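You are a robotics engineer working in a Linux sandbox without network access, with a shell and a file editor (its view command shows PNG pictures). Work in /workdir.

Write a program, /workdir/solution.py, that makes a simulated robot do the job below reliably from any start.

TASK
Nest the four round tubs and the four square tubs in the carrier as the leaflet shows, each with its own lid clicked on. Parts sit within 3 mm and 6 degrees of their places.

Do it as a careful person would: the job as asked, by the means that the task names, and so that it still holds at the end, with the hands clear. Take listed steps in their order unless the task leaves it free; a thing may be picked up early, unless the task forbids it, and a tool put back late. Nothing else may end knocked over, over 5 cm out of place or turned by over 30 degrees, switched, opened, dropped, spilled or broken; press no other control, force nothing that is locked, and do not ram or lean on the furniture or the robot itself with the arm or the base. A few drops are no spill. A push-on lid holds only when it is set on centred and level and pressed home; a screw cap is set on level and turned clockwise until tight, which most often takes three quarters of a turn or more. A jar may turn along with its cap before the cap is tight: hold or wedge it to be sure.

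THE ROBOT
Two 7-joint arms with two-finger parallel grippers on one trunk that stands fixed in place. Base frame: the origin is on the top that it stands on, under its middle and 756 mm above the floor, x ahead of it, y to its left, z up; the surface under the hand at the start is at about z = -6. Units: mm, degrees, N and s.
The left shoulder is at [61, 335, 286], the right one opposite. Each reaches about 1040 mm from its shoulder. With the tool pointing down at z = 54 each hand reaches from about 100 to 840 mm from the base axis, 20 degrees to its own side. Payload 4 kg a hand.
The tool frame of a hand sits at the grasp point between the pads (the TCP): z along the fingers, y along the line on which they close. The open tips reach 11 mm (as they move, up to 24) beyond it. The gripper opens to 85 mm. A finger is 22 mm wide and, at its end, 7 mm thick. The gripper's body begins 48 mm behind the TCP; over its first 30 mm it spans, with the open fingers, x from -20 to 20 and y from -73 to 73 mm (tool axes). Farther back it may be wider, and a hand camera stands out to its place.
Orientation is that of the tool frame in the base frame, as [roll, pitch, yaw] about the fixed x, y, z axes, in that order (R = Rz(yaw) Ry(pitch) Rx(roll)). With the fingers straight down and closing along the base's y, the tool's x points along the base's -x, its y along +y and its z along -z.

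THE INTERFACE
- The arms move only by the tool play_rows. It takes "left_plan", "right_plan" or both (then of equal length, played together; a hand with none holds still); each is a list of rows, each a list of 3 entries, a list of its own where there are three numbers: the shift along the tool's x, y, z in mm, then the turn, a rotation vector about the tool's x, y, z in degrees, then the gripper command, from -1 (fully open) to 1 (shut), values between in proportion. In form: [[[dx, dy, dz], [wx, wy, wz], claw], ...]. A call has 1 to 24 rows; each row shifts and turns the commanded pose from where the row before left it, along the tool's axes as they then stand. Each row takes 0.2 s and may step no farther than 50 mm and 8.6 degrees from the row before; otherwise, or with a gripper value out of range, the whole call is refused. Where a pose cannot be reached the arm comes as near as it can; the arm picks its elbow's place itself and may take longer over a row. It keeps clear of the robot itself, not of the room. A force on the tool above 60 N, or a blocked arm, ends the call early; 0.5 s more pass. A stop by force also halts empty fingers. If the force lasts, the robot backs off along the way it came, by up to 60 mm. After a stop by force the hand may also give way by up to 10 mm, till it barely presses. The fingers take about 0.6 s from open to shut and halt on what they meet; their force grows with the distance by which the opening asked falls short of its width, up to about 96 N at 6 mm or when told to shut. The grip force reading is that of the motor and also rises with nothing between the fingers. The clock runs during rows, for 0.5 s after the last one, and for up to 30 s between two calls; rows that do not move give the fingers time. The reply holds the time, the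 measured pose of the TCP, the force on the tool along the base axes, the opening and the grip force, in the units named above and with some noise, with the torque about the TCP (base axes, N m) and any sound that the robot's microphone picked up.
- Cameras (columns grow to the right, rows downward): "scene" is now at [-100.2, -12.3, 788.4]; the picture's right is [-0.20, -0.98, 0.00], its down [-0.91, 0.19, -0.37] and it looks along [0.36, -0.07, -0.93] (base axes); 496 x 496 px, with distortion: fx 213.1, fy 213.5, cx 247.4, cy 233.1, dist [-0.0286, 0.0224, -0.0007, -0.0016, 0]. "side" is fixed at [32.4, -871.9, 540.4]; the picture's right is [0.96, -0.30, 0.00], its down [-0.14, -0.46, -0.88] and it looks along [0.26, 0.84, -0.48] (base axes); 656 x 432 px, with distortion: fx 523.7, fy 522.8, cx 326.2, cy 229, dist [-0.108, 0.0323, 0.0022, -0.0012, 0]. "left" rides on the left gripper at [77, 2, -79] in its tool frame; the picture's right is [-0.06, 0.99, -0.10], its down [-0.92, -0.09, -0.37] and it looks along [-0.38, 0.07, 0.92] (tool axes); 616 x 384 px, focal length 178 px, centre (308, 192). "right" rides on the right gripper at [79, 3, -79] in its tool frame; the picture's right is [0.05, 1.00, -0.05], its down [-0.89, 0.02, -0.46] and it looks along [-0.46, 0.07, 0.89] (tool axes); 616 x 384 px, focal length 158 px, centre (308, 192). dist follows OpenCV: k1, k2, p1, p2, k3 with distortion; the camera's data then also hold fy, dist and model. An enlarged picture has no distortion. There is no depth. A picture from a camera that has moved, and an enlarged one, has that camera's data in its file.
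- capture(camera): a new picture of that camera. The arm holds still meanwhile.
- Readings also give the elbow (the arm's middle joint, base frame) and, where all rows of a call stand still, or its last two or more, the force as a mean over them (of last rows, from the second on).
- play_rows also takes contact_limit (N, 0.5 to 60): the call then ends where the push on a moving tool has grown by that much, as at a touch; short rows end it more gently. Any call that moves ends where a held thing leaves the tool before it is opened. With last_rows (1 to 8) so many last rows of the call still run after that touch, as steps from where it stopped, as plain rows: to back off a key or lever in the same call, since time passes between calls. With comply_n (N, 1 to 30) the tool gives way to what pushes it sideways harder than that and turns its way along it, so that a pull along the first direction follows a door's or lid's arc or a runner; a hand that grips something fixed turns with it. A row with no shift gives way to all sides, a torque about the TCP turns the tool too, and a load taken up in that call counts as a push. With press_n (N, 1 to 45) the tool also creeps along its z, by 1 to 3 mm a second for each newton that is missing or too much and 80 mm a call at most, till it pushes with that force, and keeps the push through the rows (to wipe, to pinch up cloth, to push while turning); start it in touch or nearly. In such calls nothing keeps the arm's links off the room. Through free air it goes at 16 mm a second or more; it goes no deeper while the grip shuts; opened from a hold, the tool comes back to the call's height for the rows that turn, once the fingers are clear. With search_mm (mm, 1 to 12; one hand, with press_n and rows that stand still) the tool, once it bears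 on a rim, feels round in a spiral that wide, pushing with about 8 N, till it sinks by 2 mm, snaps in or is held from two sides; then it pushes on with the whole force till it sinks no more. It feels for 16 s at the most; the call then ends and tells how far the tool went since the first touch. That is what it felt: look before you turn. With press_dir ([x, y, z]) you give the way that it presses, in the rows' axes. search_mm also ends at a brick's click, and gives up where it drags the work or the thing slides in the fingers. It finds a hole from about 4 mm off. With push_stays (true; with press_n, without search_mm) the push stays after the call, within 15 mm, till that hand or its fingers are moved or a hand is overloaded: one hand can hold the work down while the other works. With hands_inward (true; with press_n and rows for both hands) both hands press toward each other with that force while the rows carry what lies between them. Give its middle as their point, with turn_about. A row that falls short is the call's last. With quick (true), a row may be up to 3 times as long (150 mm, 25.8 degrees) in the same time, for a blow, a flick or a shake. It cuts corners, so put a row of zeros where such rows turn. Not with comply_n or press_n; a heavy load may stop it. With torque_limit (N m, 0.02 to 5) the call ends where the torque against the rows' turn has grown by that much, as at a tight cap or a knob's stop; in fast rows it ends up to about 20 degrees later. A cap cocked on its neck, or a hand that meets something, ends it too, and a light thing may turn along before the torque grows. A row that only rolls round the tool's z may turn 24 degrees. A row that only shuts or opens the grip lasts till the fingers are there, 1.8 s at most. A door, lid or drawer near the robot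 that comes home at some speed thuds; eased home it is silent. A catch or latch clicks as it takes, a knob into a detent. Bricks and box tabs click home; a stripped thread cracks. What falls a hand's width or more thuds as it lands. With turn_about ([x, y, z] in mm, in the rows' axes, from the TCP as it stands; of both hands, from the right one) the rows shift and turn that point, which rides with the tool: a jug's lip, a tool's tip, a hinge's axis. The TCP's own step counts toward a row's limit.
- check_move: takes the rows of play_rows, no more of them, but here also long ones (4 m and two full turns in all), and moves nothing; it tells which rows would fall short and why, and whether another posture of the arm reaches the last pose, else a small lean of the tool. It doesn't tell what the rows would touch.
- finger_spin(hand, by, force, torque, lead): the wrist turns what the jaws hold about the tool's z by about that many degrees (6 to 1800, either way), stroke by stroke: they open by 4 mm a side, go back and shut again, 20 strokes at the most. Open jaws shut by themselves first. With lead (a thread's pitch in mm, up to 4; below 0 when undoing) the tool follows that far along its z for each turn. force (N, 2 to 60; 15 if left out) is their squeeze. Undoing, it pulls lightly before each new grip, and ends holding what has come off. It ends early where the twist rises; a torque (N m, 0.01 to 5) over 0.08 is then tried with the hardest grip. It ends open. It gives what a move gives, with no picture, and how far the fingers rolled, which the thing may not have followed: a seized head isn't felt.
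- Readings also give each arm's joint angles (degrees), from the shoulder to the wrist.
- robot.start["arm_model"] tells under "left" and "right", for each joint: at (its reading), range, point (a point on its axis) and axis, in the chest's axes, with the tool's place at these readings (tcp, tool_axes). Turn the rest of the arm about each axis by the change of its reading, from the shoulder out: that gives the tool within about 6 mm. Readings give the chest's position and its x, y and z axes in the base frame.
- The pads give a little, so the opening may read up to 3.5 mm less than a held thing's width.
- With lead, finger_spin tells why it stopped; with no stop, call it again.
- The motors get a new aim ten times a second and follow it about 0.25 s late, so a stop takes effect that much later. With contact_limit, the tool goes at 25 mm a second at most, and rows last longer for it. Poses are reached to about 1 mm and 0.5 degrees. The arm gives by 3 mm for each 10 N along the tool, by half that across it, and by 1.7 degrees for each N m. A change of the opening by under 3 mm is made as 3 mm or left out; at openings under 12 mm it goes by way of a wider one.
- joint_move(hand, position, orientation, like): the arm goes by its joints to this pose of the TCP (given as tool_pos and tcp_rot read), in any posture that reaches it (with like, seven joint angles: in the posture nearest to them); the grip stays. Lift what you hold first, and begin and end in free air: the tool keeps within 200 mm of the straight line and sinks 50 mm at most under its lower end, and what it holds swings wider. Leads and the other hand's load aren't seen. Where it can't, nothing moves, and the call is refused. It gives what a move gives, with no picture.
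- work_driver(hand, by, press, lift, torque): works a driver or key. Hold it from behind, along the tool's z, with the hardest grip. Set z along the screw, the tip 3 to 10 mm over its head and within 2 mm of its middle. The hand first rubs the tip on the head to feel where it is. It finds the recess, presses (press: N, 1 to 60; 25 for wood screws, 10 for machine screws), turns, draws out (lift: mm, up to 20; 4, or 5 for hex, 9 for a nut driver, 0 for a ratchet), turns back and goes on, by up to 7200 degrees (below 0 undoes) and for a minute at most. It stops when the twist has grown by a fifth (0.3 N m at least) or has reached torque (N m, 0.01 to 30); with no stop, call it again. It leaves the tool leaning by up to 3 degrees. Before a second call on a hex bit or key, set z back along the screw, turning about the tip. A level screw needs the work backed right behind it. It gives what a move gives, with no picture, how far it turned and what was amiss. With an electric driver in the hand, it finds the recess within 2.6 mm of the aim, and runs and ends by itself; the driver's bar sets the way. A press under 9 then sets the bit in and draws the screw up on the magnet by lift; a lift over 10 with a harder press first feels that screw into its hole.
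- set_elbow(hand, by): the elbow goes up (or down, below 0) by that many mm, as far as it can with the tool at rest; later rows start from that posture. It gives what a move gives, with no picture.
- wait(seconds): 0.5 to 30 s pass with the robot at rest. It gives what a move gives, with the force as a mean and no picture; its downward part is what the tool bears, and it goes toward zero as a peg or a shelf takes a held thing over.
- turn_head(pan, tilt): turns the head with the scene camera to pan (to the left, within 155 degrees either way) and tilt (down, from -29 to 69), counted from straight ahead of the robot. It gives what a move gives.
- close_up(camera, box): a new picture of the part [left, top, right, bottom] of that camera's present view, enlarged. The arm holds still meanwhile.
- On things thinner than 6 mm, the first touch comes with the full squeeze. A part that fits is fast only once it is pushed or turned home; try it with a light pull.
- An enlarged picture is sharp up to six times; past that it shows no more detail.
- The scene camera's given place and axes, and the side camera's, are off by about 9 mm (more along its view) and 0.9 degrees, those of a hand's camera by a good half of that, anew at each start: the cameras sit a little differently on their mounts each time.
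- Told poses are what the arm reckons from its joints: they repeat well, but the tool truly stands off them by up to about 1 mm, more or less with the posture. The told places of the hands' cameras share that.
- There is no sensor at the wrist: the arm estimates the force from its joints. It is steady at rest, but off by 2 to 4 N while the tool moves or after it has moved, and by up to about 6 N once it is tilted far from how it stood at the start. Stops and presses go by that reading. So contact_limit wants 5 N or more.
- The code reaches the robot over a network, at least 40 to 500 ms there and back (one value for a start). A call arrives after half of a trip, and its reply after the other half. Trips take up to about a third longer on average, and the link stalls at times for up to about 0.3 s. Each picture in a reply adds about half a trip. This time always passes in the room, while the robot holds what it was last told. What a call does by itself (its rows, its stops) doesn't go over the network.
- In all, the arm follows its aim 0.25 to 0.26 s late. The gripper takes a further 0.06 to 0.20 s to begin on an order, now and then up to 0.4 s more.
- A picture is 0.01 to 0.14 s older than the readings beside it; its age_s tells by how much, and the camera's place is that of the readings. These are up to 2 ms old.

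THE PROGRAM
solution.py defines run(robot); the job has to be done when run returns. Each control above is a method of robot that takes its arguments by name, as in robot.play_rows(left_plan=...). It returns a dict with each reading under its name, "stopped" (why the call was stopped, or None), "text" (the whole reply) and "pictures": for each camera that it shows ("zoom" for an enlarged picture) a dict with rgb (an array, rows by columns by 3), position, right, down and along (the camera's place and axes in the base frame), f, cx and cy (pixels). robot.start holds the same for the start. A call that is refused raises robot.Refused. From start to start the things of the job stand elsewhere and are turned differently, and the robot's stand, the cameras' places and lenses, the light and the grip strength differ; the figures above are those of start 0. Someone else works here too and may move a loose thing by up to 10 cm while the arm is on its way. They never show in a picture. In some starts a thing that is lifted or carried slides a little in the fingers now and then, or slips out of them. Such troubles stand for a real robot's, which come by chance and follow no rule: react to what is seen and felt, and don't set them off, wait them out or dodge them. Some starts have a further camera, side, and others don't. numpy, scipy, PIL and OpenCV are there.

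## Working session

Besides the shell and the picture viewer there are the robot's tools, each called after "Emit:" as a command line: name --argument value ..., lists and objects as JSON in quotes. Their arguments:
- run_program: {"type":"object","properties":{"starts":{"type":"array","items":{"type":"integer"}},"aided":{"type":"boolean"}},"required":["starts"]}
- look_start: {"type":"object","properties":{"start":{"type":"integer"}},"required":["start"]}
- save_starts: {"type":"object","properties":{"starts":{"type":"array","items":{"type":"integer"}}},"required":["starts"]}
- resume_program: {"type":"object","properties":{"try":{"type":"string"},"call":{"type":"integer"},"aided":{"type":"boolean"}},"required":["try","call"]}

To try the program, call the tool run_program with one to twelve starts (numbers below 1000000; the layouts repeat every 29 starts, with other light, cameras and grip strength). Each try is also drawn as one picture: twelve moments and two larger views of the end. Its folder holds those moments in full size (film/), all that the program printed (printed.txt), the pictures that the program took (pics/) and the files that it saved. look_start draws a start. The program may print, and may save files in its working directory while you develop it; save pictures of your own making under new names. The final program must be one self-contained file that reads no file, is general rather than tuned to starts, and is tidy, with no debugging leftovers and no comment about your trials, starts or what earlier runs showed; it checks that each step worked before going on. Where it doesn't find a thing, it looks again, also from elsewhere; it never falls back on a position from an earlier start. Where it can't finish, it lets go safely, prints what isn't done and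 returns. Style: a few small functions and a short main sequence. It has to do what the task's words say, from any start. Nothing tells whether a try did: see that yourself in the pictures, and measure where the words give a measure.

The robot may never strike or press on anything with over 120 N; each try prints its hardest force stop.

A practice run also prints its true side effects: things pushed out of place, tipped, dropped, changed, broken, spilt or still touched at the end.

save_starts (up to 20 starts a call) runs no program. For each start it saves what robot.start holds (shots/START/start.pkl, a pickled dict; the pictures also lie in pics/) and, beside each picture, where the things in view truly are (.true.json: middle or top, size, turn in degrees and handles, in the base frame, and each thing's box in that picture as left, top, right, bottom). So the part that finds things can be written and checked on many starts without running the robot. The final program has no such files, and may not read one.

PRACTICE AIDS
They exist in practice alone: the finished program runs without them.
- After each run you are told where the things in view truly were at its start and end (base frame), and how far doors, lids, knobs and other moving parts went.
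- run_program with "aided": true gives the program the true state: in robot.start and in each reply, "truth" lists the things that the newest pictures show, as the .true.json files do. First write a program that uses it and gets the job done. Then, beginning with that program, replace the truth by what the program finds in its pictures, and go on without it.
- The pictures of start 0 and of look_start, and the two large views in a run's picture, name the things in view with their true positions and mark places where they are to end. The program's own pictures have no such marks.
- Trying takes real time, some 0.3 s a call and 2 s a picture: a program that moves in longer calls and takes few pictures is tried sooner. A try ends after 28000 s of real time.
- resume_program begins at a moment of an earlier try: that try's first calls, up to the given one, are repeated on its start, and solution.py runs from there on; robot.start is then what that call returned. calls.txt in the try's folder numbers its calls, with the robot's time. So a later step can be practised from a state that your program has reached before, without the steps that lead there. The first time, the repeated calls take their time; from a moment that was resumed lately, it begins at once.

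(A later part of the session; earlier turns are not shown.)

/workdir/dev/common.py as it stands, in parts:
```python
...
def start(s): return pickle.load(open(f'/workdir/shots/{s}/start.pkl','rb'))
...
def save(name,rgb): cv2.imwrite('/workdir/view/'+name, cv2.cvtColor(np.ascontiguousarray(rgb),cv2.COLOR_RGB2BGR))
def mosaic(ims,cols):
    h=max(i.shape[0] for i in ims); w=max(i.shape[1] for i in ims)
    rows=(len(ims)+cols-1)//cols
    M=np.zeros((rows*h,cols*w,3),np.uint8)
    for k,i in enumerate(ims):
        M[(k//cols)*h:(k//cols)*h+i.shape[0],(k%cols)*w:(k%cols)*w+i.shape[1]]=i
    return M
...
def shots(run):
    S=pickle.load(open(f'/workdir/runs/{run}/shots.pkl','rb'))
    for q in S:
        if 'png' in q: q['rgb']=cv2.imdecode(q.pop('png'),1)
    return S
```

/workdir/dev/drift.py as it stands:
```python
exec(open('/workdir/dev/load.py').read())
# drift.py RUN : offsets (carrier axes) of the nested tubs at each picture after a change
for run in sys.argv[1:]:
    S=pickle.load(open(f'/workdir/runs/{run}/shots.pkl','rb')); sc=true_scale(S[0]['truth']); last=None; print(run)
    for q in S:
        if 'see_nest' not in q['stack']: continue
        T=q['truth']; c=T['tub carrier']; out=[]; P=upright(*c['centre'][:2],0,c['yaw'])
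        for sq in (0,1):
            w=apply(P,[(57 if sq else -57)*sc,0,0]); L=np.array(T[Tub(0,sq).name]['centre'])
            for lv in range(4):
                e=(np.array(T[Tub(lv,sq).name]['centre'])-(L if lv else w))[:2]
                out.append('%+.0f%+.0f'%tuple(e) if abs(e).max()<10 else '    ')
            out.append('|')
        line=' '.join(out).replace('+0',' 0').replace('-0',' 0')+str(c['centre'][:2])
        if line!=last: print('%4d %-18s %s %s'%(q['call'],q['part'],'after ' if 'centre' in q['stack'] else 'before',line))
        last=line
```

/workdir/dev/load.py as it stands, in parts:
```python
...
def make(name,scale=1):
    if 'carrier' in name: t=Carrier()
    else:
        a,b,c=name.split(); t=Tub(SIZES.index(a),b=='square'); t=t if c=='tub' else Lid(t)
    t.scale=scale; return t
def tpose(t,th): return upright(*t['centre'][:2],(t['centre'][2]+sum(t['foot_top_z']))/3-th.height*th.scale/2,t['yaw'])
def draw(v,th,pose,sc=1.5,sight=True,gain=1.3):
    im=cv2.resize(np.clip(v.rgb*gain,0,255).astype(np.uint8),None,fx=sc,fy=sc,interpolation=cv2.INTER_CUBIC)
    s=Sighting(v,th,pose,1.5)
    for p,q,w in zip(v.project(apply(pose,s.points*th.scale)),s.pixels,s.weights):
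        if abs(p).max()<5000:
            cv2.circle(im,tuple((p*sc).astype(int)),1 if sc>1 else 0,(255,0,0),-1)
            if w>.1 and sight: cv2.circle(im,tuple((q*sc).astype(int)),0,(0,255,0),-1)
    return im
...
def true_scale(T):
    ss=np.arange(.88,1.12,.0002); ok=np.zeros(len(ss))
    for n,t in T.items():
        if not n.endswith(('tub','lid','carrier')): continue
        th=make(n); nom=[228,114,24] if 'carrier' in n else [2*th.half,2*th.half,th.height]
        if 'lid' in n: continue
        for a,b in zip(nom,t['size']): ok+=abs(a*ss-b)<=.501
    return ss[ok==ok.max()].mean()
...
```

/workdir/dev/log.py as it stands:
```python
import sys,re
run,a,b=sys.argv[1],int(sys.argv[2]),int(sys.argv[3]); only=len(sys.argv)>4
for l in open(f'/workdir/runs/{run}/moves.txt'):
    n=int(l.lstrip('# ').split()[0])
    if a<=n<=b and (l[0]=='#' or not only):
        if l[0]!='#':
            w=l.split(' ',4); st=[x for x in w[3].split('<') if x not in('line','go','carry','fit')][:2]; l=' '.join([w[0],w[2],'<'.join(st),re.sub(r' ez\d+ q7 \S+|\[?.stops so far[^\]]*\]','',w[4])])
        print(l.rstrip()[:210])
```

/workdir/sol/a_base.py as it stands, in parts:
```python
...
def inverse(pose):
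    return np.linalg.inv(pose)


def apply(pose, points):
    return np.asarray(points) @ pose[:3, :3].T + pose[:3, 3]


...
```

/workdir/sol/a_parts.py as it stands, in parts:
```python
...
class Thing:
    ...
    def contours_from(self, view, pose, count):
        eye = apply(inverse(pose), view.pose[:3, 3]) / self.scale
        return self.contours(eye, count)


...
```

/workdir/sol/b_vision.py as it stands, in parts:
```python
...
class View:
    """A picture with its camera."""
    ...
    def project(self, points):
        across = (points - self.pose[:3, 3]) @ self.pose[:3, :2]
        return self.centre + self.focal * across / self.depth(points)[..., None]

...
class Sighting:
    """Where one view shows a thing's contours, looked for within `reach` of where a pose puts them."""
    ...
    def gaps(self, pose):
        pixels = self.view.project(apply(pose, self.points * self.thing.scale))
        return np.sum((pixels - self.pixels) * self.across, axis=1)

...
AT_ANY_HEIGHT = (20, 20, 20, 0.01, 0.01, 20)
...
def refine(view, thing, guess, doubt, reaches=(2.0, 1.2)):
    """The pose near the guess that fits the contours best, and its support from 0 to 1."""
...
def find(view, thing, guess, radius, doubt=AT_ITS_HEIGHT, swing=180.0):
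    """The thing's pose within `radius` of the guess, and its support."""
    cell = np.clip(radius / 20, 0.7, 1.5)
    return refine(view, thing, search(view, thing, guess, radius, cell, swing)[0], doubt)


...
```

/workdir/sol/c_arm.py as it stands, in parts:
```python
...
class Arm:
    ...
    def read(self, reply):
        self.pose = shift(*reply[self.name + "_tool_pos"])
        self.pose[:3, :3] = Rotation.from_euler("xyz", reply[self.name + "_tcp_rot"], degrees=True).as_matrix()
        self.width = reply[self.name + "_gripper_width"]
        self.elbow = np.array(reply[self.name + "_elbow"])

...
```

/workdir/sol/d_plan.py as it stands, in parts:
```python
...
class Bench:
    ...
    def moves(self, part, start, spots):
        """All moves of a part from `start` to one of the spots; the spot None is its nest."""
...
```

```bash
cd /workdir && for s in 0 1 2 9 13 20; do echo "== $s"; awk '/move medium/{exit} /move large/{f=1} f' runs/014_start$s/moves.txt | grep -E '^# [0-9]+ (see carrier|check|nest|error|down|move)' | sed -E 's/ at\[[^]]*\]//' | cut -c3-100; done
```

```text
== 0
62 move large round tub 1.22 left 0 285.00 299.16 False
77 see carrier 0.46 ERR[0.6,0.8,-0.6] a0.1
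81 check carrier 0.44 0.38 ERR[0.6,0.4,-0.6] a0.1
87 down large round tub [-0.3,0.1,1.2]
92 nest large round tub 0.79 0.13 ERR[0.8,-0.2,-0.5]
92 error large round tub [0.5,0.6] 0.00
92 move large square tub 1.43 right 0 95.00 59.11 False
109 see carrier 0.50 ERR[-0.4,-0.0,-0.6] a0.2
113 check carrier 0.23 0.60 ERR[0.0,-0.4,-0.6] a0.6
117 down large square tub [-0.1,0.2,0.1]
122 nest large square tub 0.71 -0.26 ERR[0.0,0.0,-0.5] a0.1
122 error large square tub [0.1,0.5] -0.03
== 1
63 move large round tub 0.98 right 0 60.00 420.01 False
77 see carrier 0.60 ERR[1.4,-0.3,-0.4] a-0.0
81 check carrier 0.45 0.47 ERR[1.0,0.0,-0.4] a-0.3
87 down large round tub [-0.3,0.1,1.0]
92 nest large round tub 0.79 -0.85 ERR[1.0,-0.4,-0.0]
92 error large round tub [-0.4,0.1] -0.00
92 move large square tub 1.15 left 0 -4.46 359.99 False
107 see carrier 0.54 ERR[0.8,1.2,-0.4] a0.1
111 check carrier 0.29 0.80 ERR[1.1,0.4,-0.4] a0.0
116 down large square tub [0.3,-0.4,0.5]
121 nest large square tub 0.73 0.70 ERR[0.8,-0.3,0.0] a-0.1
121 error large square tub [0.1,0.3] -0.29
== 2
132 move large square tub 1.07 right 0 15.46 71.17 False
146 see carrier 0.63 ERR[-1.2,-0.4,-0.7] a0.2
150 check carrier 0.34 0.20 ERR[-1.2,-0.2,-0.7] a0.2
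154 down large square tub [-0.1,-0.1,-0.1]
159 nest large square tub 0.73 -0.23 ERR[-1.1,-0.1,-1.0] a-0.2
159 error large square tub [0.1,-0.2] -0.37
159 move large round tub 18.98 left 0 30.00 315.46 True
181 move large round tub 1.56 right 0 45.90 116.16 False
197 see carrier 0.59 ERR[-2.4,-0.2,-0.7] a0.2
201 check carrier 0.33 0.95 ERR[-1.5,-0.2,-0.7] a0.2
208 down large round tub [0.1,-0.0,0.6]
213 nest large round tub 0.81 -0.44 ERR[-1.5,-0.2,-1.0]
213 error large round tub [-0.2,0.2] -0.00
== 9
61 move large round tub 1.15 right 0 60.00 63.84 False
75 see carrier 0.34 ERR[-0.5,0.1,0.0] a-0.1
79 check carrier 0.22 0.26 ERR[-0.7,-0.0,0.0] a-0.1
84 down large round tub [0.5,0.3,0.9]
89 nest large round tub 0.77 -0.14 ERR[-0.6,0.7,-0.2]
89 error large round tub [0.6,0.1] 0.00
89 move large square tub 1.19 right 0 21.69 63.87 False
102 see carrier 0.54 ERR[-1.0,-0.4,0.0] a-0.1
106 check carrier 0.24 0.88 ERR[-0.3,0.1,0.0] a-0.7
110 down large square tub [0.8,0.0,0.3]
115 nest large square tub 0.70 0.17 ERR[-0.2,-0.0,-0.2] a0.0
115 error large square tub [0.3,-1.1] 0.15
== 13
101 move large square tub 1.11 right 0 45.18 -4.83 False
114 see carrier 0.35 ERR[0.7,-0.5,0.4] a0.2
118 check carrier 0.24 0.28 ERR[0.9,-0.7,0.4] a0.2
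125 down large square tub [0.5,0.3,0.2]
130 nest large square tub 0.51 -0.39 ERR[0.1,-1.2,-0.0] a-0.0
130 error large square tub [0.6,0.8] -0.22
130 move large round tub 1.33 right 0 45.00 40.17 False
144 see carrier 0.58 ERR[-0.2,-0.1,0.4] a0.2
148 check carrier 0.39 1.15 ERR[0.9,-0.4,0.4] a0.1
155 down large round tub [0.0,-0.1,-0.1]
160 nest large round tub 0.65 -0.55 ERR[0.6,-0.8,-0.0]
160 error large round tub [-0.4,-0.2] 0.00
== 20
62 move large round tub 1.18 left 0 45.00 -43.94 False
75 see carrier 0.55 ERR[-0.2,0.8,-0.1] a-0.2
79 check carrier 0.39 0.20 ERR[-0.4,0.7,-0.0] a-0.3
85 down large round tub [0.2,0.1,0.6]
90 nest large round tub 0.81 -0.03 ERR[-0.4,0.1,-0.3]
90 error large round tub [0.4,-0.3] 0.00
90 move large square tub 5.96 right 0 90.22 90.77 False
104 see carrier 0.61 ERR[-1.5,1.4,-0.1] a0.1
108 check carrier 0.34 2.75 ERR[1.2,2.1,-0.1] a0.1
112 down large square tub [0.1,0.5,0.1]
117 nest large square tub 0.62 -1.11 ERR[0.1,-0.2,-0.3] a0.8
117 error large square tub [-0.4,-0.4] -0.34
```

```bash
cd /workdir
for s in 0 2 20; do grep -E '^# [0-9]+ (cal|felt)' runs/014_start$s/moves.txt | cut -c1-150; done
cat >> dev/load.py <<'EOF'
def shot_at(run,call,_C={}):
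    if run not in _C: _C[run]=pickle.load(open(f'/workdir/runs/{run}/shots.pkl','rb'))
    q=dict(min(_C[run],key=lambda q:abs(q['call']-call))); q['rgb']=cv2.imdecode(q['png'],1); q['scale']=true_scale(_C[run][0]['truth']); return q
EOF
python3 - <<'EOF'
exec(open('dev/load.py').read())
ims=[]
for run,call,cov in (('014_start20',104,-1),('014_start20',108,-1),('014_start0',77,0),('014_start2',197,1)):
    q=shot_at(run,call); v=View(q,q['error']); C=make('carrier',q['scale']); C.covered=cov; t=tpose(q['truth']['tub carrier'],C)
    p,s=find(v,C,t,20,swing=4); print(run,q['scale'],s,(p-t)[:3,3]); ims.append(draw(v,C,p,1.0001))
save('a.png',mosaic(ims,2))
EOF
```

```text
# 23 cal carrier [1.5,-2.6,10.1,-0.1,0.4,-0.1] 0.59 1.01 at[335.3,-75.4,0.8] ERR[0.3,0.6,-5.2] a0.2
# 36 cal carrier [0.4,-1.2,-2.6,0.6,0.1,-0.7] 0.58 1.00 at[335.1,-75.6,-0.3] ERR[0.1,0.4,-6.3] a0.2
# 41 felt 5.67 0.49
# 41 cal carrier [1.9,-0.9,5.9,-0.1,0.4,-0.1] 0.59 1.01 at[335.3,-75.4,5.4] ERR[0.3,0.6,-0.6] a0.2
# 41 cal carrier [0.6,1.4,-7.6,0.6,0.2,-0.6] 0.58 1.00 at[335.1,-75.6,5.3] ERR[0.1,0.4,-0.7] a0.2
# 22 cal carrier [3.9,2.8,-11.0,-0.0,-0.6,-0.0] 0.63 1.02 at[285.3,256.4,15.4] ERR[-0.7,-0.6,7.4] a0.2
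# 35 cal carrier [4.3,2.1,-17.3,0.1,0.2,-0.2] 0.57 1.02 at[284.9,256.2,21.5] ERR[-1.1,-0.8,13.5] a0.3
# 41 felt -13.75 1.51
# 57 cal carrier [5.7,-4.9,2.6,-0.1,-0.8,0.0] 0.63 1.02 at[285.1,256.6,-0.1] ERR[-0.9,-0.4,-8.1] a0.1
# 70 cal carrier [3.9,-5.7,-5.0,0.0,0.1,-0.1] 0.56 1.02 at[285.2,256.2,6.9] ERR[-0.8,-0.8,-1.1] a0.3
# 92 cal carrier [5.1,0.7,-6.5,0.0,-0.7,-0.2] 0.62 1.02 at[285.8,256.6,11.1] ERR[-0.2,-0.4,3.1] a0.4
# 105 cal carrier [4.2,-2.5,-11.0,-0.1,0.1,-0.0] 0.58 1.02 at[285.3,256.1,13.8] ERR[-0.7,-0.9,5.8] a0.2
# 111 felt -6.50 2.02
# 111 cal carrier [5.3,-1.1,-3.2,0.0,-0.7,-0.3] 0.62 1.02 at[285.8,256.6,7.3] ERR[-0.2,-0.4,-0.7] a0.4
# 111 cal carrier [4.0,-5.8,-5.3,-0.1,0.1,-0.0] 0.58 1.02 at[285.3,256.2,7.3] ERR[-0.7,-0.8,-0.7] a0.2
# 22 cal carrier [1.1,-0.3,2.1,0.3,0.1,0.4] 0.65 1.02 at[254.7,332.6,3.2] ERR[-0.3,0.6,-4.8] a-0.3
# 36 cal carrier [1.4,-5.5,6.0,0.2,-0.2,-0.6] 0.56 1.02 at[255.2,332.8,-1.1] ERR[0.2,0.8,-9.1] a-0.0
# 41 felt 9.06 0.60
# 41 cal carrier [1.2,1.4,-2.4,0.4,0.1,0.4] 0.65 1.02 at[254.7,332.6,8.0] ERR[-0.3,0.6,-0.0] a-0.3
# 41 cal carrier [0.7,-1.6,-2.2,0.2,-0.2,-0.7] 0.56 1.02 at[255.1,332.7,7.9] ERR[0.1,0.7,-0.1] a0.1
014_start20 1.0213999999999843 0.602354439280093 [-1.3   1.34 -0.  ]
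014_start20 1.0213999999999843 0.3591260287353445 [1.65 2.24 0.  ]
014_start0 1.0009999999999868 0.4696288063838086 [ 0.43  0.84 -0.  ]
014_start2 1.0181999999999847 0.5686391733527882 [-2.4  -0.37 -0.  ]
```

View /workdir/view/a.png

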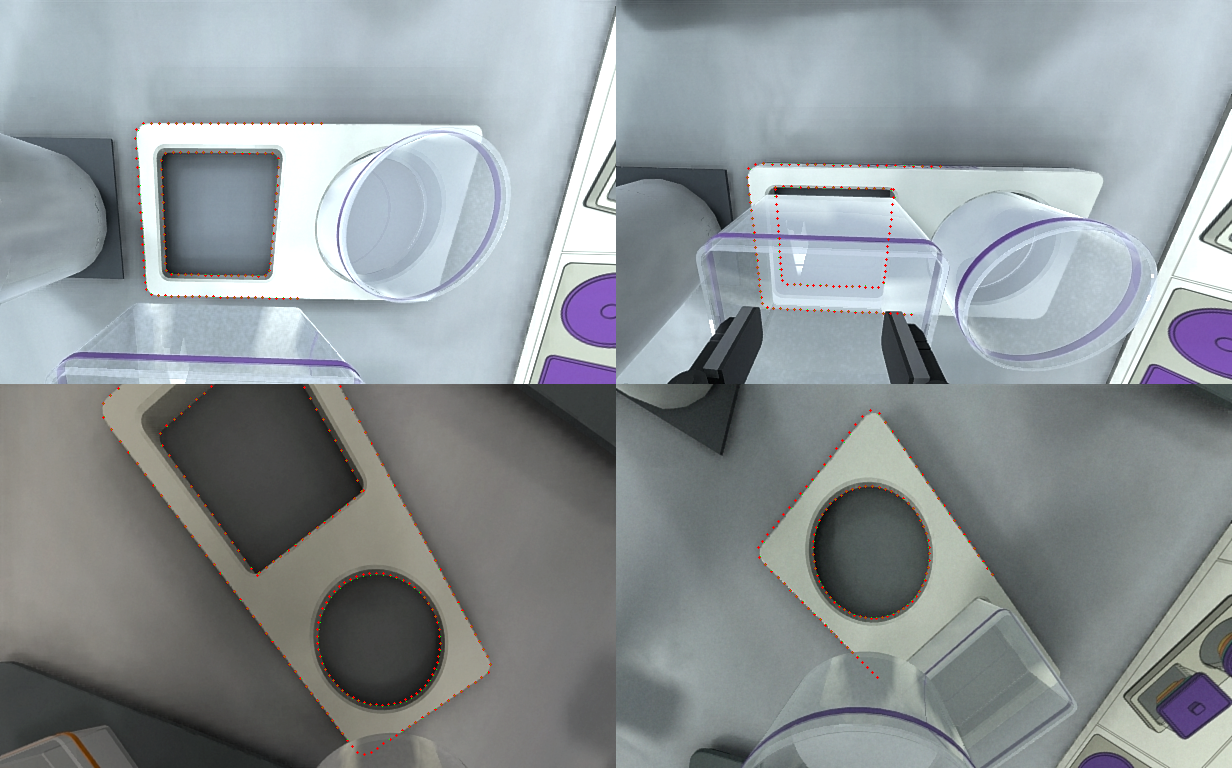

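```bash
cd /workdir && python3 - <<'EOF'
exec(open('dev/load.py').read())
ims=[]
for st,calls in ((0,(77,109)),(1,(77,107)),(2,(146,197)),(9,(75,102)),(13,(114,144)),(20,(75,104))):
  for k,call in enumerate(calls):
    q=shot_at(f'014_start{st}',call); v=View(q,q['error']); C=make('carrier',q['scale']); sq='square' in q['part']; C.covered=(-1 if sq else 1); t=tpose(q['truth']['tub carrier'],C)
    p,s=find(v,C,t,20,swing=4); S=Sighting(v,C,p,3.0); g=S.gaps(p); cs=C.contours_from(v,p,120); n0=len(cs[0].points); N=np.concatenate([c.normals for c in cs])*[1 if sq else -1,1,1]; idx=np.arange(len(g))
    def med(m): m=m&(S.weights>.2); return -np.median(g[m]) if m.any() else np.nan
    p2,s2=refine(v,C,p,AT_ANY_HEIGHT,(4,4))
    print(st,'sq' if sq else 'rd','outer end,+y,-y',np.array([med((idx<n0)&(N@d>.8)) for d in ([1,0,0],[0,1,0],[0,-1,0])]),'well',np.array([med((idx>=n0)&(N@d>.8)) for d in ([1,0,0],[-1,0,0],[0,1,0],[0,-1,0])]),'err',(inverse(t)@p)[:2,3],'loose',(inverse(t)@p2)[:3,3])
    if k==1:
        c=C.scale*np.array([57 if sq else -57,0,24]); ims.append(np.clip(1.0*cv2.remap(q['rgb'],(v.project(apply(p,c+np.stack(np.meshgrid(np.arange(-66,66,1/3),np.arange(-66,66,1/3),[0]),-1)[:,:,0]))-.5).astype(np.float32),None,cv2.INTER_CUBIC),0,255).astype(np.uint8))
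save('a.png',mosaic(ims,3))
EOF
```

```text
0 rd outer end,+y,-y [-1.   -0.   -0.15] well [ 0.1  -0.05 -0.05  0.1 ] err [-0.99  0.92] loose [-0.79  1.   -0.85]
0 sq outer end,+y,-y [-0.   -0.2  -0.25] well [-1.7  -1.3  -0.25 -0.1 ] err [-0.16 -0.24] loose [-0.72 -0.33  0.89]
1 rd outer end,+y,-y [-1.25 -0.1  -0.3 ] well [-0.  -0.  -1.4  0.1] err [-0.92 -1.29] loose [-0.55 -1.31 -1.38]
1 sq outer end,+y,-y [-0.8 -0.2  0.1] well [ 0.1 -0.4 -0.  -0.3] err [ 1.19 -0.9 ] loose [ 0.98 -0.96 -0.36]
2 sq outer end,+y,-y [-1.55 -0.4  -0.6 ] well [ 0.2  0.2  0.4 -0. ] err [-0.15 -0.89] loose [-0.64 -0.7  -2.57]
2 rd outer end,+y,-y [-1.5 -0.3 -0.4] well [0.3 0.1 0.4 0.1] err [-2.15 -1.13] loose [-1.93 -0.84 -2.34]
9 rd outer end,+y,-y [-0.95 -0.15 -0.1 ] well [ 0.1 -0.1 -0.  -2.3] err [-0.85 -0.61] loose [-0.39 -0.44 -0.5 ]
9 sq outer end,+y,-y [-0.7 -0.2 -0.1] well [ 0.2 -0.1  0.1 -0.1] err [ 0.89 -0.77] loose [ 0.76 -0.78 -1.03]
13 sq outer end,+y,-y [-0.1 -0.4 -0.1] well [ 0.9 -1.  -0.  -0.2] err [ 0.68 -0.45] loose [ 1.03 -0.52 -1.05]
13 rd outer end,+y,-y [-0.9 -0.1 -0.2] well [0.2 0.1 0.1 0.1] err [-0.17 -0.15] loose [ 0.03 -0.11 -1.26]
20 rd outer end,+y,-y [-0.2 -0.2 -0.2] well [-1.75 -1.    0.3  -0.15] err [ 0.29 -0.95] loose [ 0.39 -0.84 -0.1 ]
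20 sq outer end,+y,-y [-1.1 -0.1 -0.2] well [ 0.2 -0.1 -0.   0.2] err [ 1.27 -1.36] loose [ 0.7  -1.36 -0.98]
```

View /workdir/view/a.png

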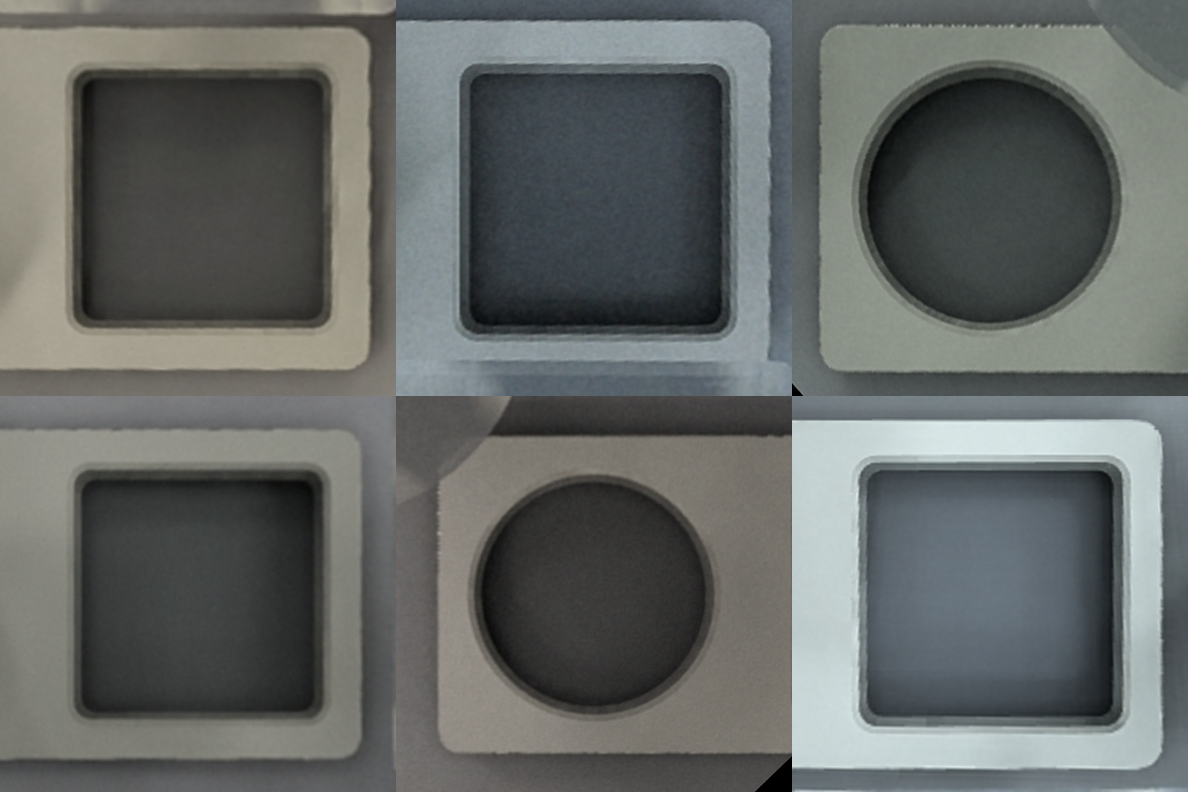

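```bash
cd /workdir && cat > dev/press.py <<'EOF'
import re,numpy as np,sys,glob
np.set_printoptions(precision=2,suppress=True,linewidth=200)
def rows(run):
    for l in open(f'{run}/moves.txt'):
        if l[0]=='#': continue
        w=l.split(' '); yield dict(n=int(w[0]),h=w[2],st=w[3],p=np.array(eval(w[4]),float),F=np.array(eval(w[6][1:]),float),ez=float(w[8][2:]),snap='snap' in l,l=l)
if __name__=='__main__':
  D=[]
  for run in sorted(glob.glob('/workdir/runs/014*')):
    R=list(rows(run))
    for i,r in enumerate(R):
        if r['st'].startswith('press') and not R[i-1]['st'].startswith('press'):
            j=i
            while R[j+1]['st'].startswith('press'): j+=1
            if not R[j]['snap'] or j-i<2: continue
            a,b,c=R[i-1],R[j],R[j+2]; u=a['p'][:2]-[61,335 if r['h']=='l' else -335]; rad=np.linalg.norm(u); u/=rad; t=np.array([-u[1],u[0]])
            dF=b['F']-R[i-2]['F']; d=b['p']-a['p']; depth=b['p'][2]-(c['p'][2]-20)
            D.append([int(run.split('start')[1]),rad,a['p'][2],a['ez'],dF[2],dF[:2]@u,dF[:2]@t,d[:2]@u,d[:2]@t,depth if c['F'][2]<2 else np.nan])
  D=np.array(D); D=D[np.argsort(D[:,1])]; print('start rad z ez Fz Fr Ft dr dt depth'); print(np.round(D,1))
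EOF
python3 dev/press.py
```

```text
start rad z ez Fz Fr Ft dr dt depth
[[ 20.  252.  119.5 676.   27.6  -4.4   0.5   0.9  -0.1   7.9]
 [ 20.  252.8 102.5 674.   20.6  -1.5  -2.4   0.8   0.2   5.6]
 [  1.  276.3  85.6 669.   27.7   0.3   0.8   2.1   1.   10.2]
 [  1.  277.6 120.5 692.   27.5  -2.2  -0.    1.    0.1  10. ]
 [  1.  277.8 103.  684.   30.6  -3.1  -2.1   2.1   0.6   nan]
 [  1.  328.7  63.2 610.   35.9  -0.5   0.1   2.5  -0.7  12.7]
 [  1.  332.5  85.1 663.   30.5  -1.8   0.8   2.3  -0.7  12.1]
 [  1.  332.9 120.7 680.   34.5  -6.2  -1.    2.2  -0.1  14.4]
 [  0.  367.2  81.8 598.   20.7  -1.2   0.6   1.2  -0.2   8.7]
 [  0.  368.   98.8 634.   29.   -4.9   0.4   1.   -0.2  10.9]
 [  0.  397.  115.3 632.   27.6  -5.3  -0.6   0.2  -0.   12.7]
 [  0.  397.2  81.7 622.   18.4  -2.1   0.4   1.9  -0.6   8.4]
 [  0.  442.5  67.  626.   34.8  -2.1  -2.2   4.5  -0.   17.8]
 [  0.  443.9 116.1 647.   35.2  -8.6  -2.2   1.2  -0.6  17.5]
 [  1.  541.3 100.7 583.   36.3  -8.9  -0.6   2.4   0.6  19.3]
 [  0.  546.2  68.7 577.   20.1  -2.8  -1.4   3.2  -0.1  11.5]
 [  0.  549.   99.6 584.   27.2  -6.7  -1.3   2.   -0.3  15.1]
 [  1.  647.1  68.1 491.   32.9   1.7   0.    7.4   0.4   nan]
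 [ 20.  680.1  69.6 475.   18.4   2.4   2.6   3.3   0.   16.2]
 [ 20.  682.1 119.5 490.   32.  -14.6   1.6   0.6   0.1   nan]
 [ 20.  683.5 101.9 483.   18.3  -7.6  -0.9   0.7  -0.6  14.6]
 [ 20.  684.   85.5 474.   19.   -1.3  -0.8   2.3   0.1  14.7]]
```

```bash
cd /workdir && for n in $(grep -E '^# [0-9]+ down .* square lid' runs/014_start2/moves.txt | cut -d' ' -f2 | head -6); do python3 dev/log.py 014_start2 $((n-16)) $n x | tail -5 | grep -v check | cut -c3-120;  python3 dev/log.py 014_start2 $((n-1)) $((n+1)) | grep -v '^#' | cut -c1-150; echo; done
```

```text
479 nest tiny square tub 0.36 0.21 at[339.4,237.9,22.4] ERR[-1.6,-0.1,-0.6] a0.1
480 held tiny square lid 0.62 0.62 1.11 [-0.3,-0.1,0.4] at[264.4,262.8,133.5] ERR[-0.6,-0.2,-0.5] a-0.2
484 held tiny square lid 0.62 0.62 1.04 [0.1,-0.1,-0.4] at[339.9,237.4,111.8] ERR[-1.1,-0.6,-0.2] a-0.1
493 down tiny square lid [-0.1,1.7,7.0]
492 r settle<set_down [339.4,237.8,77.9] [179.9,-0.1,-18.7] F[-1.3,-0.5,0.7] w10.0 ([341,234,42.0],-21,0)
493 r lower<set_down [339.7,239.4,75.8] [179.8,-0.4,-19.1] F[-0.5,-1.2,1.4] w10.0 ([341,235,40.0],-21,0) ['heard: snap','stopped in row 6 (right hand)
494 r jaws<let_go [339.5,238.1,75.5] [179.7,-0.4,-19.1] F[-0.3,-1.6,1.4] w20.8 ([339,229,40.0],-21,0)

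687 nest small square tub 0.72 -0.72 at[339.1,237.3,29.3] ERR[-1.9,-0.7,-0.7] a-0.3
688 held small square lid 0.74 0.74 0.78 [-0.3,-0.8,-0.1] at[315.1,163.6,134.1] ERR[-0.9,-0.4,-0.9] a-0.4
692 held small square lid 0.66 0.66 0.30 [-0.3,-0.0,-0.7] at[339.2,233.5,112.2] ERR[-0.8,-0.5,-0.8] a0.2
699 down small square lid [-1.4,-0.3,7.1]
698 r settle<set_down [339.5,237.9,95.0] [179.7,0,72.0] F[-1,-1.5,8.5] w16.5 ([341,239,63.0],-18,2)
699 r lower<set_down [338.2,237.1,92.5] [-179.8,0.2,71.9] F[-1.1,-1.7,2.2] w16.5 ([340,239,61.0],-18,7) ['stopped in row 5 (right hand): CONTACT']
700 r press_home<put_in [338.6,237.5,91.9] [-179.7,0.4,71.9] F[-1.3,-2,9.7] w16.5 ([340,239,60.0],-18,8)

743 nest small square tub 0.64 -0.43 at[337.9,238.4,29.3] ERR[-1.1,-0.6,-0.7] a-0.3
744 held small square lid 0.74 0.74 0.26 [-0.2,-0.0,0.1] at[317.4,163.6,135.2] ERR[-1.6,-0.4,0.2] a0.3
748 held small square lid 0.67 0.66 0.36 [-0.4,-0.2,-0.2] at[340.2,237.3,111.8] ERR[-1.8,-0.7,-0.2] a0.0
755 down small square lid [0.0,0.1,0.5]
754 r settle<set_down [339.1,238.3,93.4] [-179.8,0.3,72.6] F[-1.3,-0.6,-1.1] w16.5 ([340,238,66.0],73,0)
755 r lower<set_down [338.6,238.7,85.1] [-179.7,-0.1,72.9] F[-1.3,-0.4,0.1] w16.5 ([339,239,57.0],73,0) ['heard: snap','stopped in row 8 (right hand):
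756 r jaws<let_go [338.6,238.7,84.9] [-179.7,-0.1,72.9] F[-1.1,-0.3,-0.8] w25.9 ([339,239,57.0],73,0)

790 nest medium square tub 0.56 0.51 at[339.9,238.2,36.1] ERR[-1.1,-0.8,-0.9] a-0.1
791 held medium square lid 0.68 0.69 0.71 [-0.3,-0.2,0.7] at[264.6,260.4,128.9] ERR[-1.4,-0.6,-1.1] a0.1
795 held medium square lid 0.67 0.68 1.06 [-0.4,-0.6,0.3] at[340.7,239.0,112.5] ERR[-1.3,-1.0,-1.5] a0.3
801 down medium square lid [0.2,-0.5,5.4]
800 l settle<set_down [340.7,238.4,116.4] [-179.9,-0.1,-17.2] F[-0.3,0.1,0.8] w10.0 ([344,238,78.0],-108,6)
801 l lower<set_down [340.5,238.2,112.8] [-179.9,0,-17.1] F[-0.1,0.3,2.4] w10.0 ([344,237,78.0],-108,6) ['stopped in row 5 (left hand): CONTACT']
802 l press_home<put_in [340.8,238.1,112.3] [180,-0.1,-17.2] F[-1.2,0.6,9.4] w10.0 ([345,237,77.0],-108,6)

832 nest medium square tub 0.55 0.76 at[339.1,236.6,36.1] ERR[-0.9,-0.4,-0.9] a0.6
833 held medium square lid 0.64 0.65 3.54 [0.1,0.1,0.1] at[270.6,260.5,135.6] ERR[-3.4,-0.5,-1.4] a0.5 TILT6
837 held medium square lid 0.63 0.63 0.42 [-0.1,0.0,0.1] at[342.9,237.1,111.9] ERR[-3.1,0.1,-1.1] a0.7 TILT3
841 down medium square lid [0.7,-0.2,3.4]
840 l settle<set_down [334.8,239.9,110.0] [179.8,-3.3,-17.9] F[0,0.7,0.4] w16.5 ([343,237,84.0],-108,3)
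841 l lower<set_down [335.3,239.1,104.3] [179.9,-3.4,-17.4] F[0.3,0,0.4] w16.5 ([343,237,79.0],-107,5) ['stopped in row 6 (left hand): CONTACT']
842 l press_home<put_in [335.7,238.6,103.2] [179.9,-3.3,-17.4] F[-1.8,0.6,9.0] w16.5 ([343,236,77.0],-107,6)

880 nest medium square tub 0.53 1.49 at[339.6,236.6,36.1] ERR[-1.4,-0.4,-0.9] a0.2
881 held medium square lid 0.65 0.64 0.81 [-0.3,-0.4,-0.2] at[315.2,161.2,134.8] ERR[-0.8,-0.8,-0.2] a-0.5
885 held medium square lid 0.68 0.67 0.90 [-0.2,-0.3,0.3] at[342.4,236.3,112.2] ERR[-1.6,-0.7,-0.8] a0.1
890 down medium square lid [0.1,0.9,1.3]
889 r settle<set_down [340.7,237.3,110.3] [179.9,0.3,72.1] F[-1.9,0,-1.1] w16.5 ([341,237,83.0],-108,0)
890 r lower<set_down [340.2,238.3,102.5] [179.9,0,72.0] F[-0.2,-0.3,-0.1] w16.5 ([341,239,75.0],-108,0) ['stopped in row 8 (right hand): CONTACT']
891 r press_home<put_in [340,238.6,100.8] [179.8,-0.2,72.0] F[-0.2,-2.8,8.4] w16.5 ([341,239,74.0],-108,0) ['heard: snap']
```

```bash
cd /workdir && python3 dev/log.py 014_start2 485 500 | cut -c1-200; echo; python3 dev/log.py 014_start2 796 800 | cut -c1-200; echo; python3 dev/log.py 014_start2 693 698 | cut -c1-200; grep -h -E "left the tool|thud" runs/014_start*/moves.txt | cut -c1-250; grep TROUBLE runs/014_start2/moves.txt | head -20; python3 dev/drift.py 014_start2 | tail -22
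```

```text
485 r settle<put_in [340.4,237.3,130.6] [179.9,-0.6,-19.2] F[-1.1,-0.6,0.1] w16.5 ([341,238,102.0],-19,0)
486 r settle<put_in [340.2,237.4,129.1] [179.8,-0.6,-19.2] F[-0.9,-0.5,0.4] w16.5 ([341,238,101.0],-19,0)
487 r settle<put_in [341.1,237.5,129.9] [179.9,-0.1,-18.7] F[-0.7,-1.3,-0.2] w16.5 ([341,238,101.0],-19,0)
488 r settle<put_in [339.7,236.8,129.9] [179.9,-0.1,-18.7] F[-1.3,-2.4,0.4] w16.5 ([340,237,101.0],-19,0)
489 r lower<lower_freely [339.9,236.8,78.6] [179.9,-0.1,-18.7] F[-1.1,-0.7,0.3] w10.5 ([341,234,42.0],-21,0)
490 r settle<set_down [340.1,236.9,79.0] [179.9,-0.1,-18.7] F[-1.4,-0.6,-0.1] w10.0 ([341,234,42.0],-21,0) ['stopped in row 1 (right hand): the held thing left the tool; the commanded pose is now the 
491 r settle<set_down [340,236.8,78.9] [179.9,-0.1,-18.7] F[-1.4,-0.6,0.0] w10.0 ([341,234,42.0],-21,0)
492 r settle<set_down [339.4,237.8,77.9] [179.9,-0.1,-18.7] F[-1.3,-0.5,0.7] w10.0 ([341,234,42.0],-21,0)
493 r lower<set_down [339.7,239.4,75.8] [179.8,-0.4,-19.1] F[-0.5,-1.2,1.4] w10.0 ([341,235,40.0],-21,0) ['heard: snap','stopped in row 6 (right hand): CONTACT']
# 493 down tiny square lid [-0.1,1.7,7.0]
494 r jaws<let_go [339.5,238.1,75.5] [179.7,-0.4,-19.1] F[-0.3,-1.6,1.4] w20.8 ([339,229,40.0],-21,0)
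495 r lift<let_go [339.1,238.2,95.8] [179.8,-0.4,-19.0] F[-2.2,-1.4,0.1] w20.8 ([339,228,41.0],-21,0)
496 r rise<travel [339.5,238.6,149.1] [179.8,-0.4,-19.0] F[-1.2,-0.8,-0.8] w20.8 ([339,228,41.0],-21,0)
497 r travel<peer [266.8,263,148.4] [-179.8,-0.1,-19.1] F[-2.5,-2,0.1] w20.8 ([339,228,41.0],-21,0)
# 498 nest large square tub 0.76 0.28 at[340.7,237.5,43.0] ERR[-0.3,-0.5,-1.0] a-0.1
# 498 nest medium square tub 0.77 0.95 at[339.7,234.4,36.1] ERR[-0.3,-0.6,-0.9] a-0.4
# 498 nest small square tub 0.64 -0.28 at[337.6,229.5,29.3] ERR[-1.4,-0.5,-0.7] a-0.4
# 498 nest tiny square lid 0.70 -2.79 at[337.9,227.6,39.8] ERR[-1.1,-0.4,-1.2] a-0.9
# 498 error tiny square lid [-10.3,-0.6] -2.80
499 r jaws<shift_over [267.3,262.7,148.4] [-179.8,-0.1,-19.1] F[-2.4,-2.1,0.2] w20.8 ([339,228,41.0],-21,0)
500 r travel<shift_over [337.6,227.9,149.6] [-180,0.3,-22.0] F[-1.2,-1.3,0.9] w20.8 ([339,228,41.0],-21,0)

796 l settle<put_in [341.9,239,134.1] [-179.9,0,-19.4] F[-0.8,0.1,1.6] w10.0 ([344,238,78.0],-108,6) ['stopped in row 1 (left hand): the held thing left the tool; the commanded pose is now the measure
797 l settle<put_in [341.9,239,134.1] [-179.9,0,-19.4] F[-0.7,0,1.6] w10.0 ([344,238,78.0],-108,6)
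798 l settle<put_in [341.9,239.1,135.3] [-179.9,-0.1,-19.4] F[-0.7,-0.2,1.3] w10.0 ([344,238,78.0],-108,6)
799 l lower<lower_freely [342.2,240.4,116.2] [-179.9,0,-19.4] F[0,0.1,0.1] w10.0 ([344,238,78.0],-108,6)
800 l settle<set_down [340.7,238.4,116.4] [-179.9,-0.1,-17.2] F[-0.3,0.1,0.8] w10.0 ([344,238,78.0],-108,6)

693 r settle<put_in [339.2,234.3,129.2] [179.9,0.2,70.7] F[-1.2,-0.8,0.8] w16.5 ([340,235,101.0],-19,0)
694 r lower<lower_freely [338.7,234.4,96.0] [-180,-0.1,70.7] F[-4.5,-0.4,0.8] w16.5 ([340,235,64.0],-19,0)
695 r settle<set_down [340.5,236.8,96.1] [180,0.3,71.7] F[-3.1,-1.9,5.9] w16.5 ([341,237,64.0],-18,0)
696 r settle<set_down [340.3,238.3,96.0] [179.9,0.1,71.6] F[-1.4,-1,7.2] w16.5 ([341,239,64.0],-18,0)
697 r settle<set_down [339.8,237.6,95.4] [179.8,0,72.0] F[-0.8,-1,8.0] w16.5 ([341,238,64.0],-18,1)
698 r settle<set_down [339.5,237.9,95.0] [179.7,0,72.0] F[-1,-1.5,8.5] w16.5 ([341,239,63.0],-18,2)
490 834.4 r line<settle<set_down<put_in<carry<fit<<lambda><per [340.1,236.9,79.0] [179.9,-0.1,-18.7] F[-1.4,-0.6,-0.1] w10.0 ez502 q7 -98 ([341,234,42.0],-21,0) ['stopped in row 1 (right hand): the held thing left the tool; the commanded pose is now 
796 1283.6 l line<settle<put_in<carry<fit<<lambda><persist [341.9,239,134.1] [-179.9,0,-19.4] F[-0.8,0.1,1.6] w10.0 ez688 q7 21 ([344,238,78.0],-108,6) ['stopped in row 1 (left hand): the held thing left the tool; the commanded pose is now the measur
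# 41 TROUBLE calibration the carrier is not felt where it was seen
# 76 TROUBLE calibration the carrier is not where it was
# 705 TROUBLE small square lid it does not click
# 807 TROUBLE medium square lid it does not click
# 809 TROUBLE medium square lid it is not in the fingers
# 847 TROUBLE medium square lid it does not click
# 988 TROUBLE large round lid the left hand does not get to its place
# 995 TROUBLE large round lid the left hand does not get to its place
# 1002 TROUBLE large round lid the left hand does not get to its place
# 1009 TROUBLE large round lid the left hand does not get to its place
# 1015 TROUBLE large round lid the left hand does not get to its place
# 1022 TROUBLE large round lid the left hand does not get to its place
# 1029 TROUBLE large round lid the left hand does not get to its place
 245 medium square tub  after  -1 0                |  0 0 +1+1           |[286.0, 257.0]
 297 medium round tub   after  -1 0  0+1           |  0 0 +1+1           |[286.0, 257.0]
 334 small square tub   after  -1 0  0+1           |  0 0 +1+1  0 0      |[286.0, 257.0]
 389 small round tub    after  -2 0  0+1 +1-1      |  0 0 +1+1  0 0      |[286.0, 257.0]
 406 small round tub    after  -2 0  0+1 +1 0      |  0 0 +1+1  0 0      |[286.0, 257.0]
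 435 tiny square tub    after  -2 0  0+1 +1 0      |  0 0 +1+1  0 0  0 0 |[286.0, 257.0]
 465 tiny round tub     after  -2 0  0 0 +1-1  0+1 |  0 0 +1+1  0 0  0 0 |[286.0, 257.0]
 498 tiny square lid    after  -2 0  0 0 +1-1  0+1 |  0 0 -1-3 -2-8      |[286.0, 257.0]
 519 tiny square lid    after  -2 0  0 0 +1-1  0+1 |  0 0 -1-3  0 0 -1+1 |[286.0, 257.0]
 537 tiny square lid    after  -2 0  0 0 +1-1  0+1 |  0 0 -1-3  0 0 +1-1 |[286.0, 257.0]
 596 tiny round lid     after  -2 0  0 0  0 0  0+2 |  0 0 -1-3  0 0 +1-1 |[286.0, 257.0]
 613 tiny round lid     after  -2 0  0 0 -1-1  0-1 |  0 0 -1-3  0 0 +1-1 |[286.0, 257.0]
 648 small round lid    after  -2 0  0+1  0 0  0 0 |  0 0 -1-3  0 0 +1-1 |[286.0, 257.0]
 743 small square lid   before -2-1  0+1  0 0  0 0 | +1 0  0-1 -3 0 -1-1 |[286.0, 258.0]
 760 small square lid   after  -2-1  0+1  0 0  0 0 | +1+1 -1-2 -3-1 -1-2 |[286.0, 258.0]
 775 small square lid   after  -2-1  0+1  0 0  0 0 | +1+1 -1-1  0 0 +1-1 |[286.0, 258.0]
 832 medium square lid  before -2-1 -1+1  0 0  0 0 | +2-1 -4-1 -2 0 -1 0 |[287.0, 258.0]
 880 medium square lid  before -2 0  0+1  0 0  0 0 | +2 0 -3-1 -2 0 -1-1 |[287.0, 257.0]
 896 medium square lid  after  -2 0  0+1  0 0  0 0 | +1+1 -2-1 -1 0  0 0 |[287.0, 257.0]
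 913 medium square lid  after  -2-1  0+1  0 0  0 0 | +1 0  0 0 +2+1 +3+1 |[287.0, 258.0]
 943 medium round lid   after  -2-1  0+1  0+1  0 0 | +1 0  0 0 +2+1 +3+1 |[287.0, 258.0]
 970 large square lid   after  -2-1  0+1  0+1  0 0 | +1 0  0 0 +2+1 +3 0 |[287.0, 258.0]
```

```bash
cd /workdir && python3 - <<'EOF'
import sys; sys.path.insert(0,'dev')
from common import *
s=start(1)
for h in ('left','right'): print(h,{k:np.round(v,1).tolist() for k,v in s['arm_model'][h].items() if k in('at','range')})
EOF
grep -E "^(41[3-7]|42[2-9]) " runs/014_start1/moves.txt | cut -d' ' -f1,3,4,5,6,9-11 | cut -c1-150; echo; grep -E "^(9[78][0-9]) " runs/014_start2/moves.txt | grep -E "travel|rise" | cut -d' ' -f1,3,4,5,6,9-11 | head -8; echo;  grep -E "^(49[7-9]|50[0156789]|51[0-4]) " runs/014_start13/moves.txt | cut -d' ' -f1,3,4,5,6,9-11; grep -E "^# (49[0-9]|5[01][0-9]) move" runs/014_start13/moves.txt
```

```text
left {'at': [-14.1, 27.0, 27.3, 80.0, -12.4, 76.0, -138.1], 'range': [[-175.0, 175.0], [-126.0, 126.0], [-175.0, 175.0], [2.0, 145.0], [-175.0, 175.0], [-117.0, 117.0], [-175.0, 175.0]]}
right {'at': [51.9, 25.6, 3.6, 79.3, -1.6, 75.1, 131.7], 'range': [[-175.0, 175.0], [-126.0, 126.0], [-175.0, 175.0], [2.0, 145.0], [-175.0, 175.0], [-117.0, 117.0], [-175.0, 175.0]]}
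413 l travel<go<peer<centre<fit<<lambda><persist [305.6,210,148.9] [180,-0.1,-75.0] ez644 q7 1
415 r travel<make_room<carry<fit<<lambda><persist [310.6,-397.5,330.1] [-179.9,-0.1,-14.7] ez704 q7 0
416 l jaws<pick_up<carry<fit<<lambda><persist [305.8,209.8,149.1] [180,-0.1,-75.0] ez644 q7 1
417 l travel<go<pick_up<carry<fit<<lambda><persist [346.5,44.5,148.6] [-179.9,0,-78.4] ez515 q7 -23
422 l travel<go<seek_carrier<take_stock<<lambda><persist [281.5,218.1,263.4] [-179.9,-0.4,-27.0] ez612 q7 -54
424 r travel<go<overviews<seek<take_stock<<lambda><persi [371.3,-205.3,262.0] [-180,0,22.1] ez703 q7 -2
426 r travel<go<seek<take_stock<<lambda><persist [344.1,-140.3,148.9] [179.8,0.3,33.6] ez685 q7 -9
428 r travel<make_room<carry<fit<<lambda><persist [312.1,-396.6,329.3] [-180,-0.2,-15.1] ez704 q7 -1
429 l jaws<pick_up<carry<fit<<lambda><persist [281.7,217.9,263.4] [-179.9,-0.3,-27.1] ez612 q7 -54

971 r travel<make_room<carry<fit<<lambda><persist [322.1,-328.8,333.2] [179.7,0.3,0.1] ez704 q7 4
973 l travel<go<pick_up<carry<fit<<lambda><persist [313.4,658.6,148.7] [179.8,0.1,-14.9] ez592 q7 24
974 l line<settle<travel<go<pick_up<carry<fit<<lambda><p [313.4,658.6,104.5] [-180,-0.2,-15.3] ez572 q7 21
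982 l line<rise<pick_up<carry<fit<<lambda><persist [312.3,658.6,162.6] [-179.8,0.1,-14.8] ez597 q7 25
984 l travel<go<put_aside<carry<fit<<lambda><persist [305.2,51.2,161.8] [179.9,-0.2,-46.1] ez552 q7 -59
985 l line<settle<travel<go<put_aside<carry<fit<<lambda> [306,50.7,161.6] [179.8,-0.2,-46.1] ez552 q7 -58
986 l line<settle<travel<go<put_aside<carry<fit<<lambda> [306.9,49.7,160.8] [179.8,-0.2,-46.0] ez551 q7 -58
987 l line<settle<travel<go<put_aside<carry<fit<<lambda> [307.9,49.2,159.8] [179.7,-0.7,-46.1] ez551 q7 -58

497 l jaws<pick_up<carry<fit<<lambda><persist [127.4,580.9,329.5] [179.9,-0.2,74.8] ez702 q7 -6
498 l travel<go<pick_up<carry<fit<<lambda><persist [225.5,205,267.6] [-179.9,-2.3,5.3] ez693 q7 -32
499 l travel<go<pick_up<carry<fit<<lambda><persist [163.9,-185,178.0] [179.8,-4.8,-95.7] ez588 q7 -13
500 l travel<go<pick_up<carry<fit<<lambda><persist [184.1,-382.5,139.9] [-179.8,-5.9,-139.0] ez410 q7 52
501 l line<settle<travel<go<pick_up<carry<fit<<lambda><p [182,-382.2,134.0] [-179.8,-5.9,-139.0] ez411 q7 51
505 l line<rise<travel<make_room<go<seek_carrier<take_st [184.5,-382.6,139.2] [-179.8,-6,-139.0] ez410 q7 52
506 l travel<make_room<go<seek_carrier<take_stock<<lambd [320.9,329.2,331.0] [-179.8,0.1,0.1] ez703 q7 6
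507 r travel<go<seek_carrier<take_stock<<lambda><persist [283.6,-156.8,268.1] [179.7,0.3,31.1] ez707 q7 -7
508 r travel<go<seek_carrier<take_stock<<lambda><persist [300.4,-123.1,263.7] [179.7,0.4,40.8] ez705 q7 2
510 r travel<go<overviews<seek<take_stock<<lambda><persi [239.7,-240.9,265.2] [-179.8,0.5,-78.4] ez695 q7 -111
512 r travel<go<seek<take_stock<<lambda><persist [197.7,-475.7,139.3] [179.8,0.2,65.7] ez578 q7 38
514 r travel<make_room<carry<fit<<lambda><persist [66.3,-584.9,321.2] [179.9,0,-82.4] ez671 q7 -26
# 494 move small square lid 24.56 left 6 221.04 264.08 True
# 513 move small square lid 24.64 left 6 220.93 264.08 True
```

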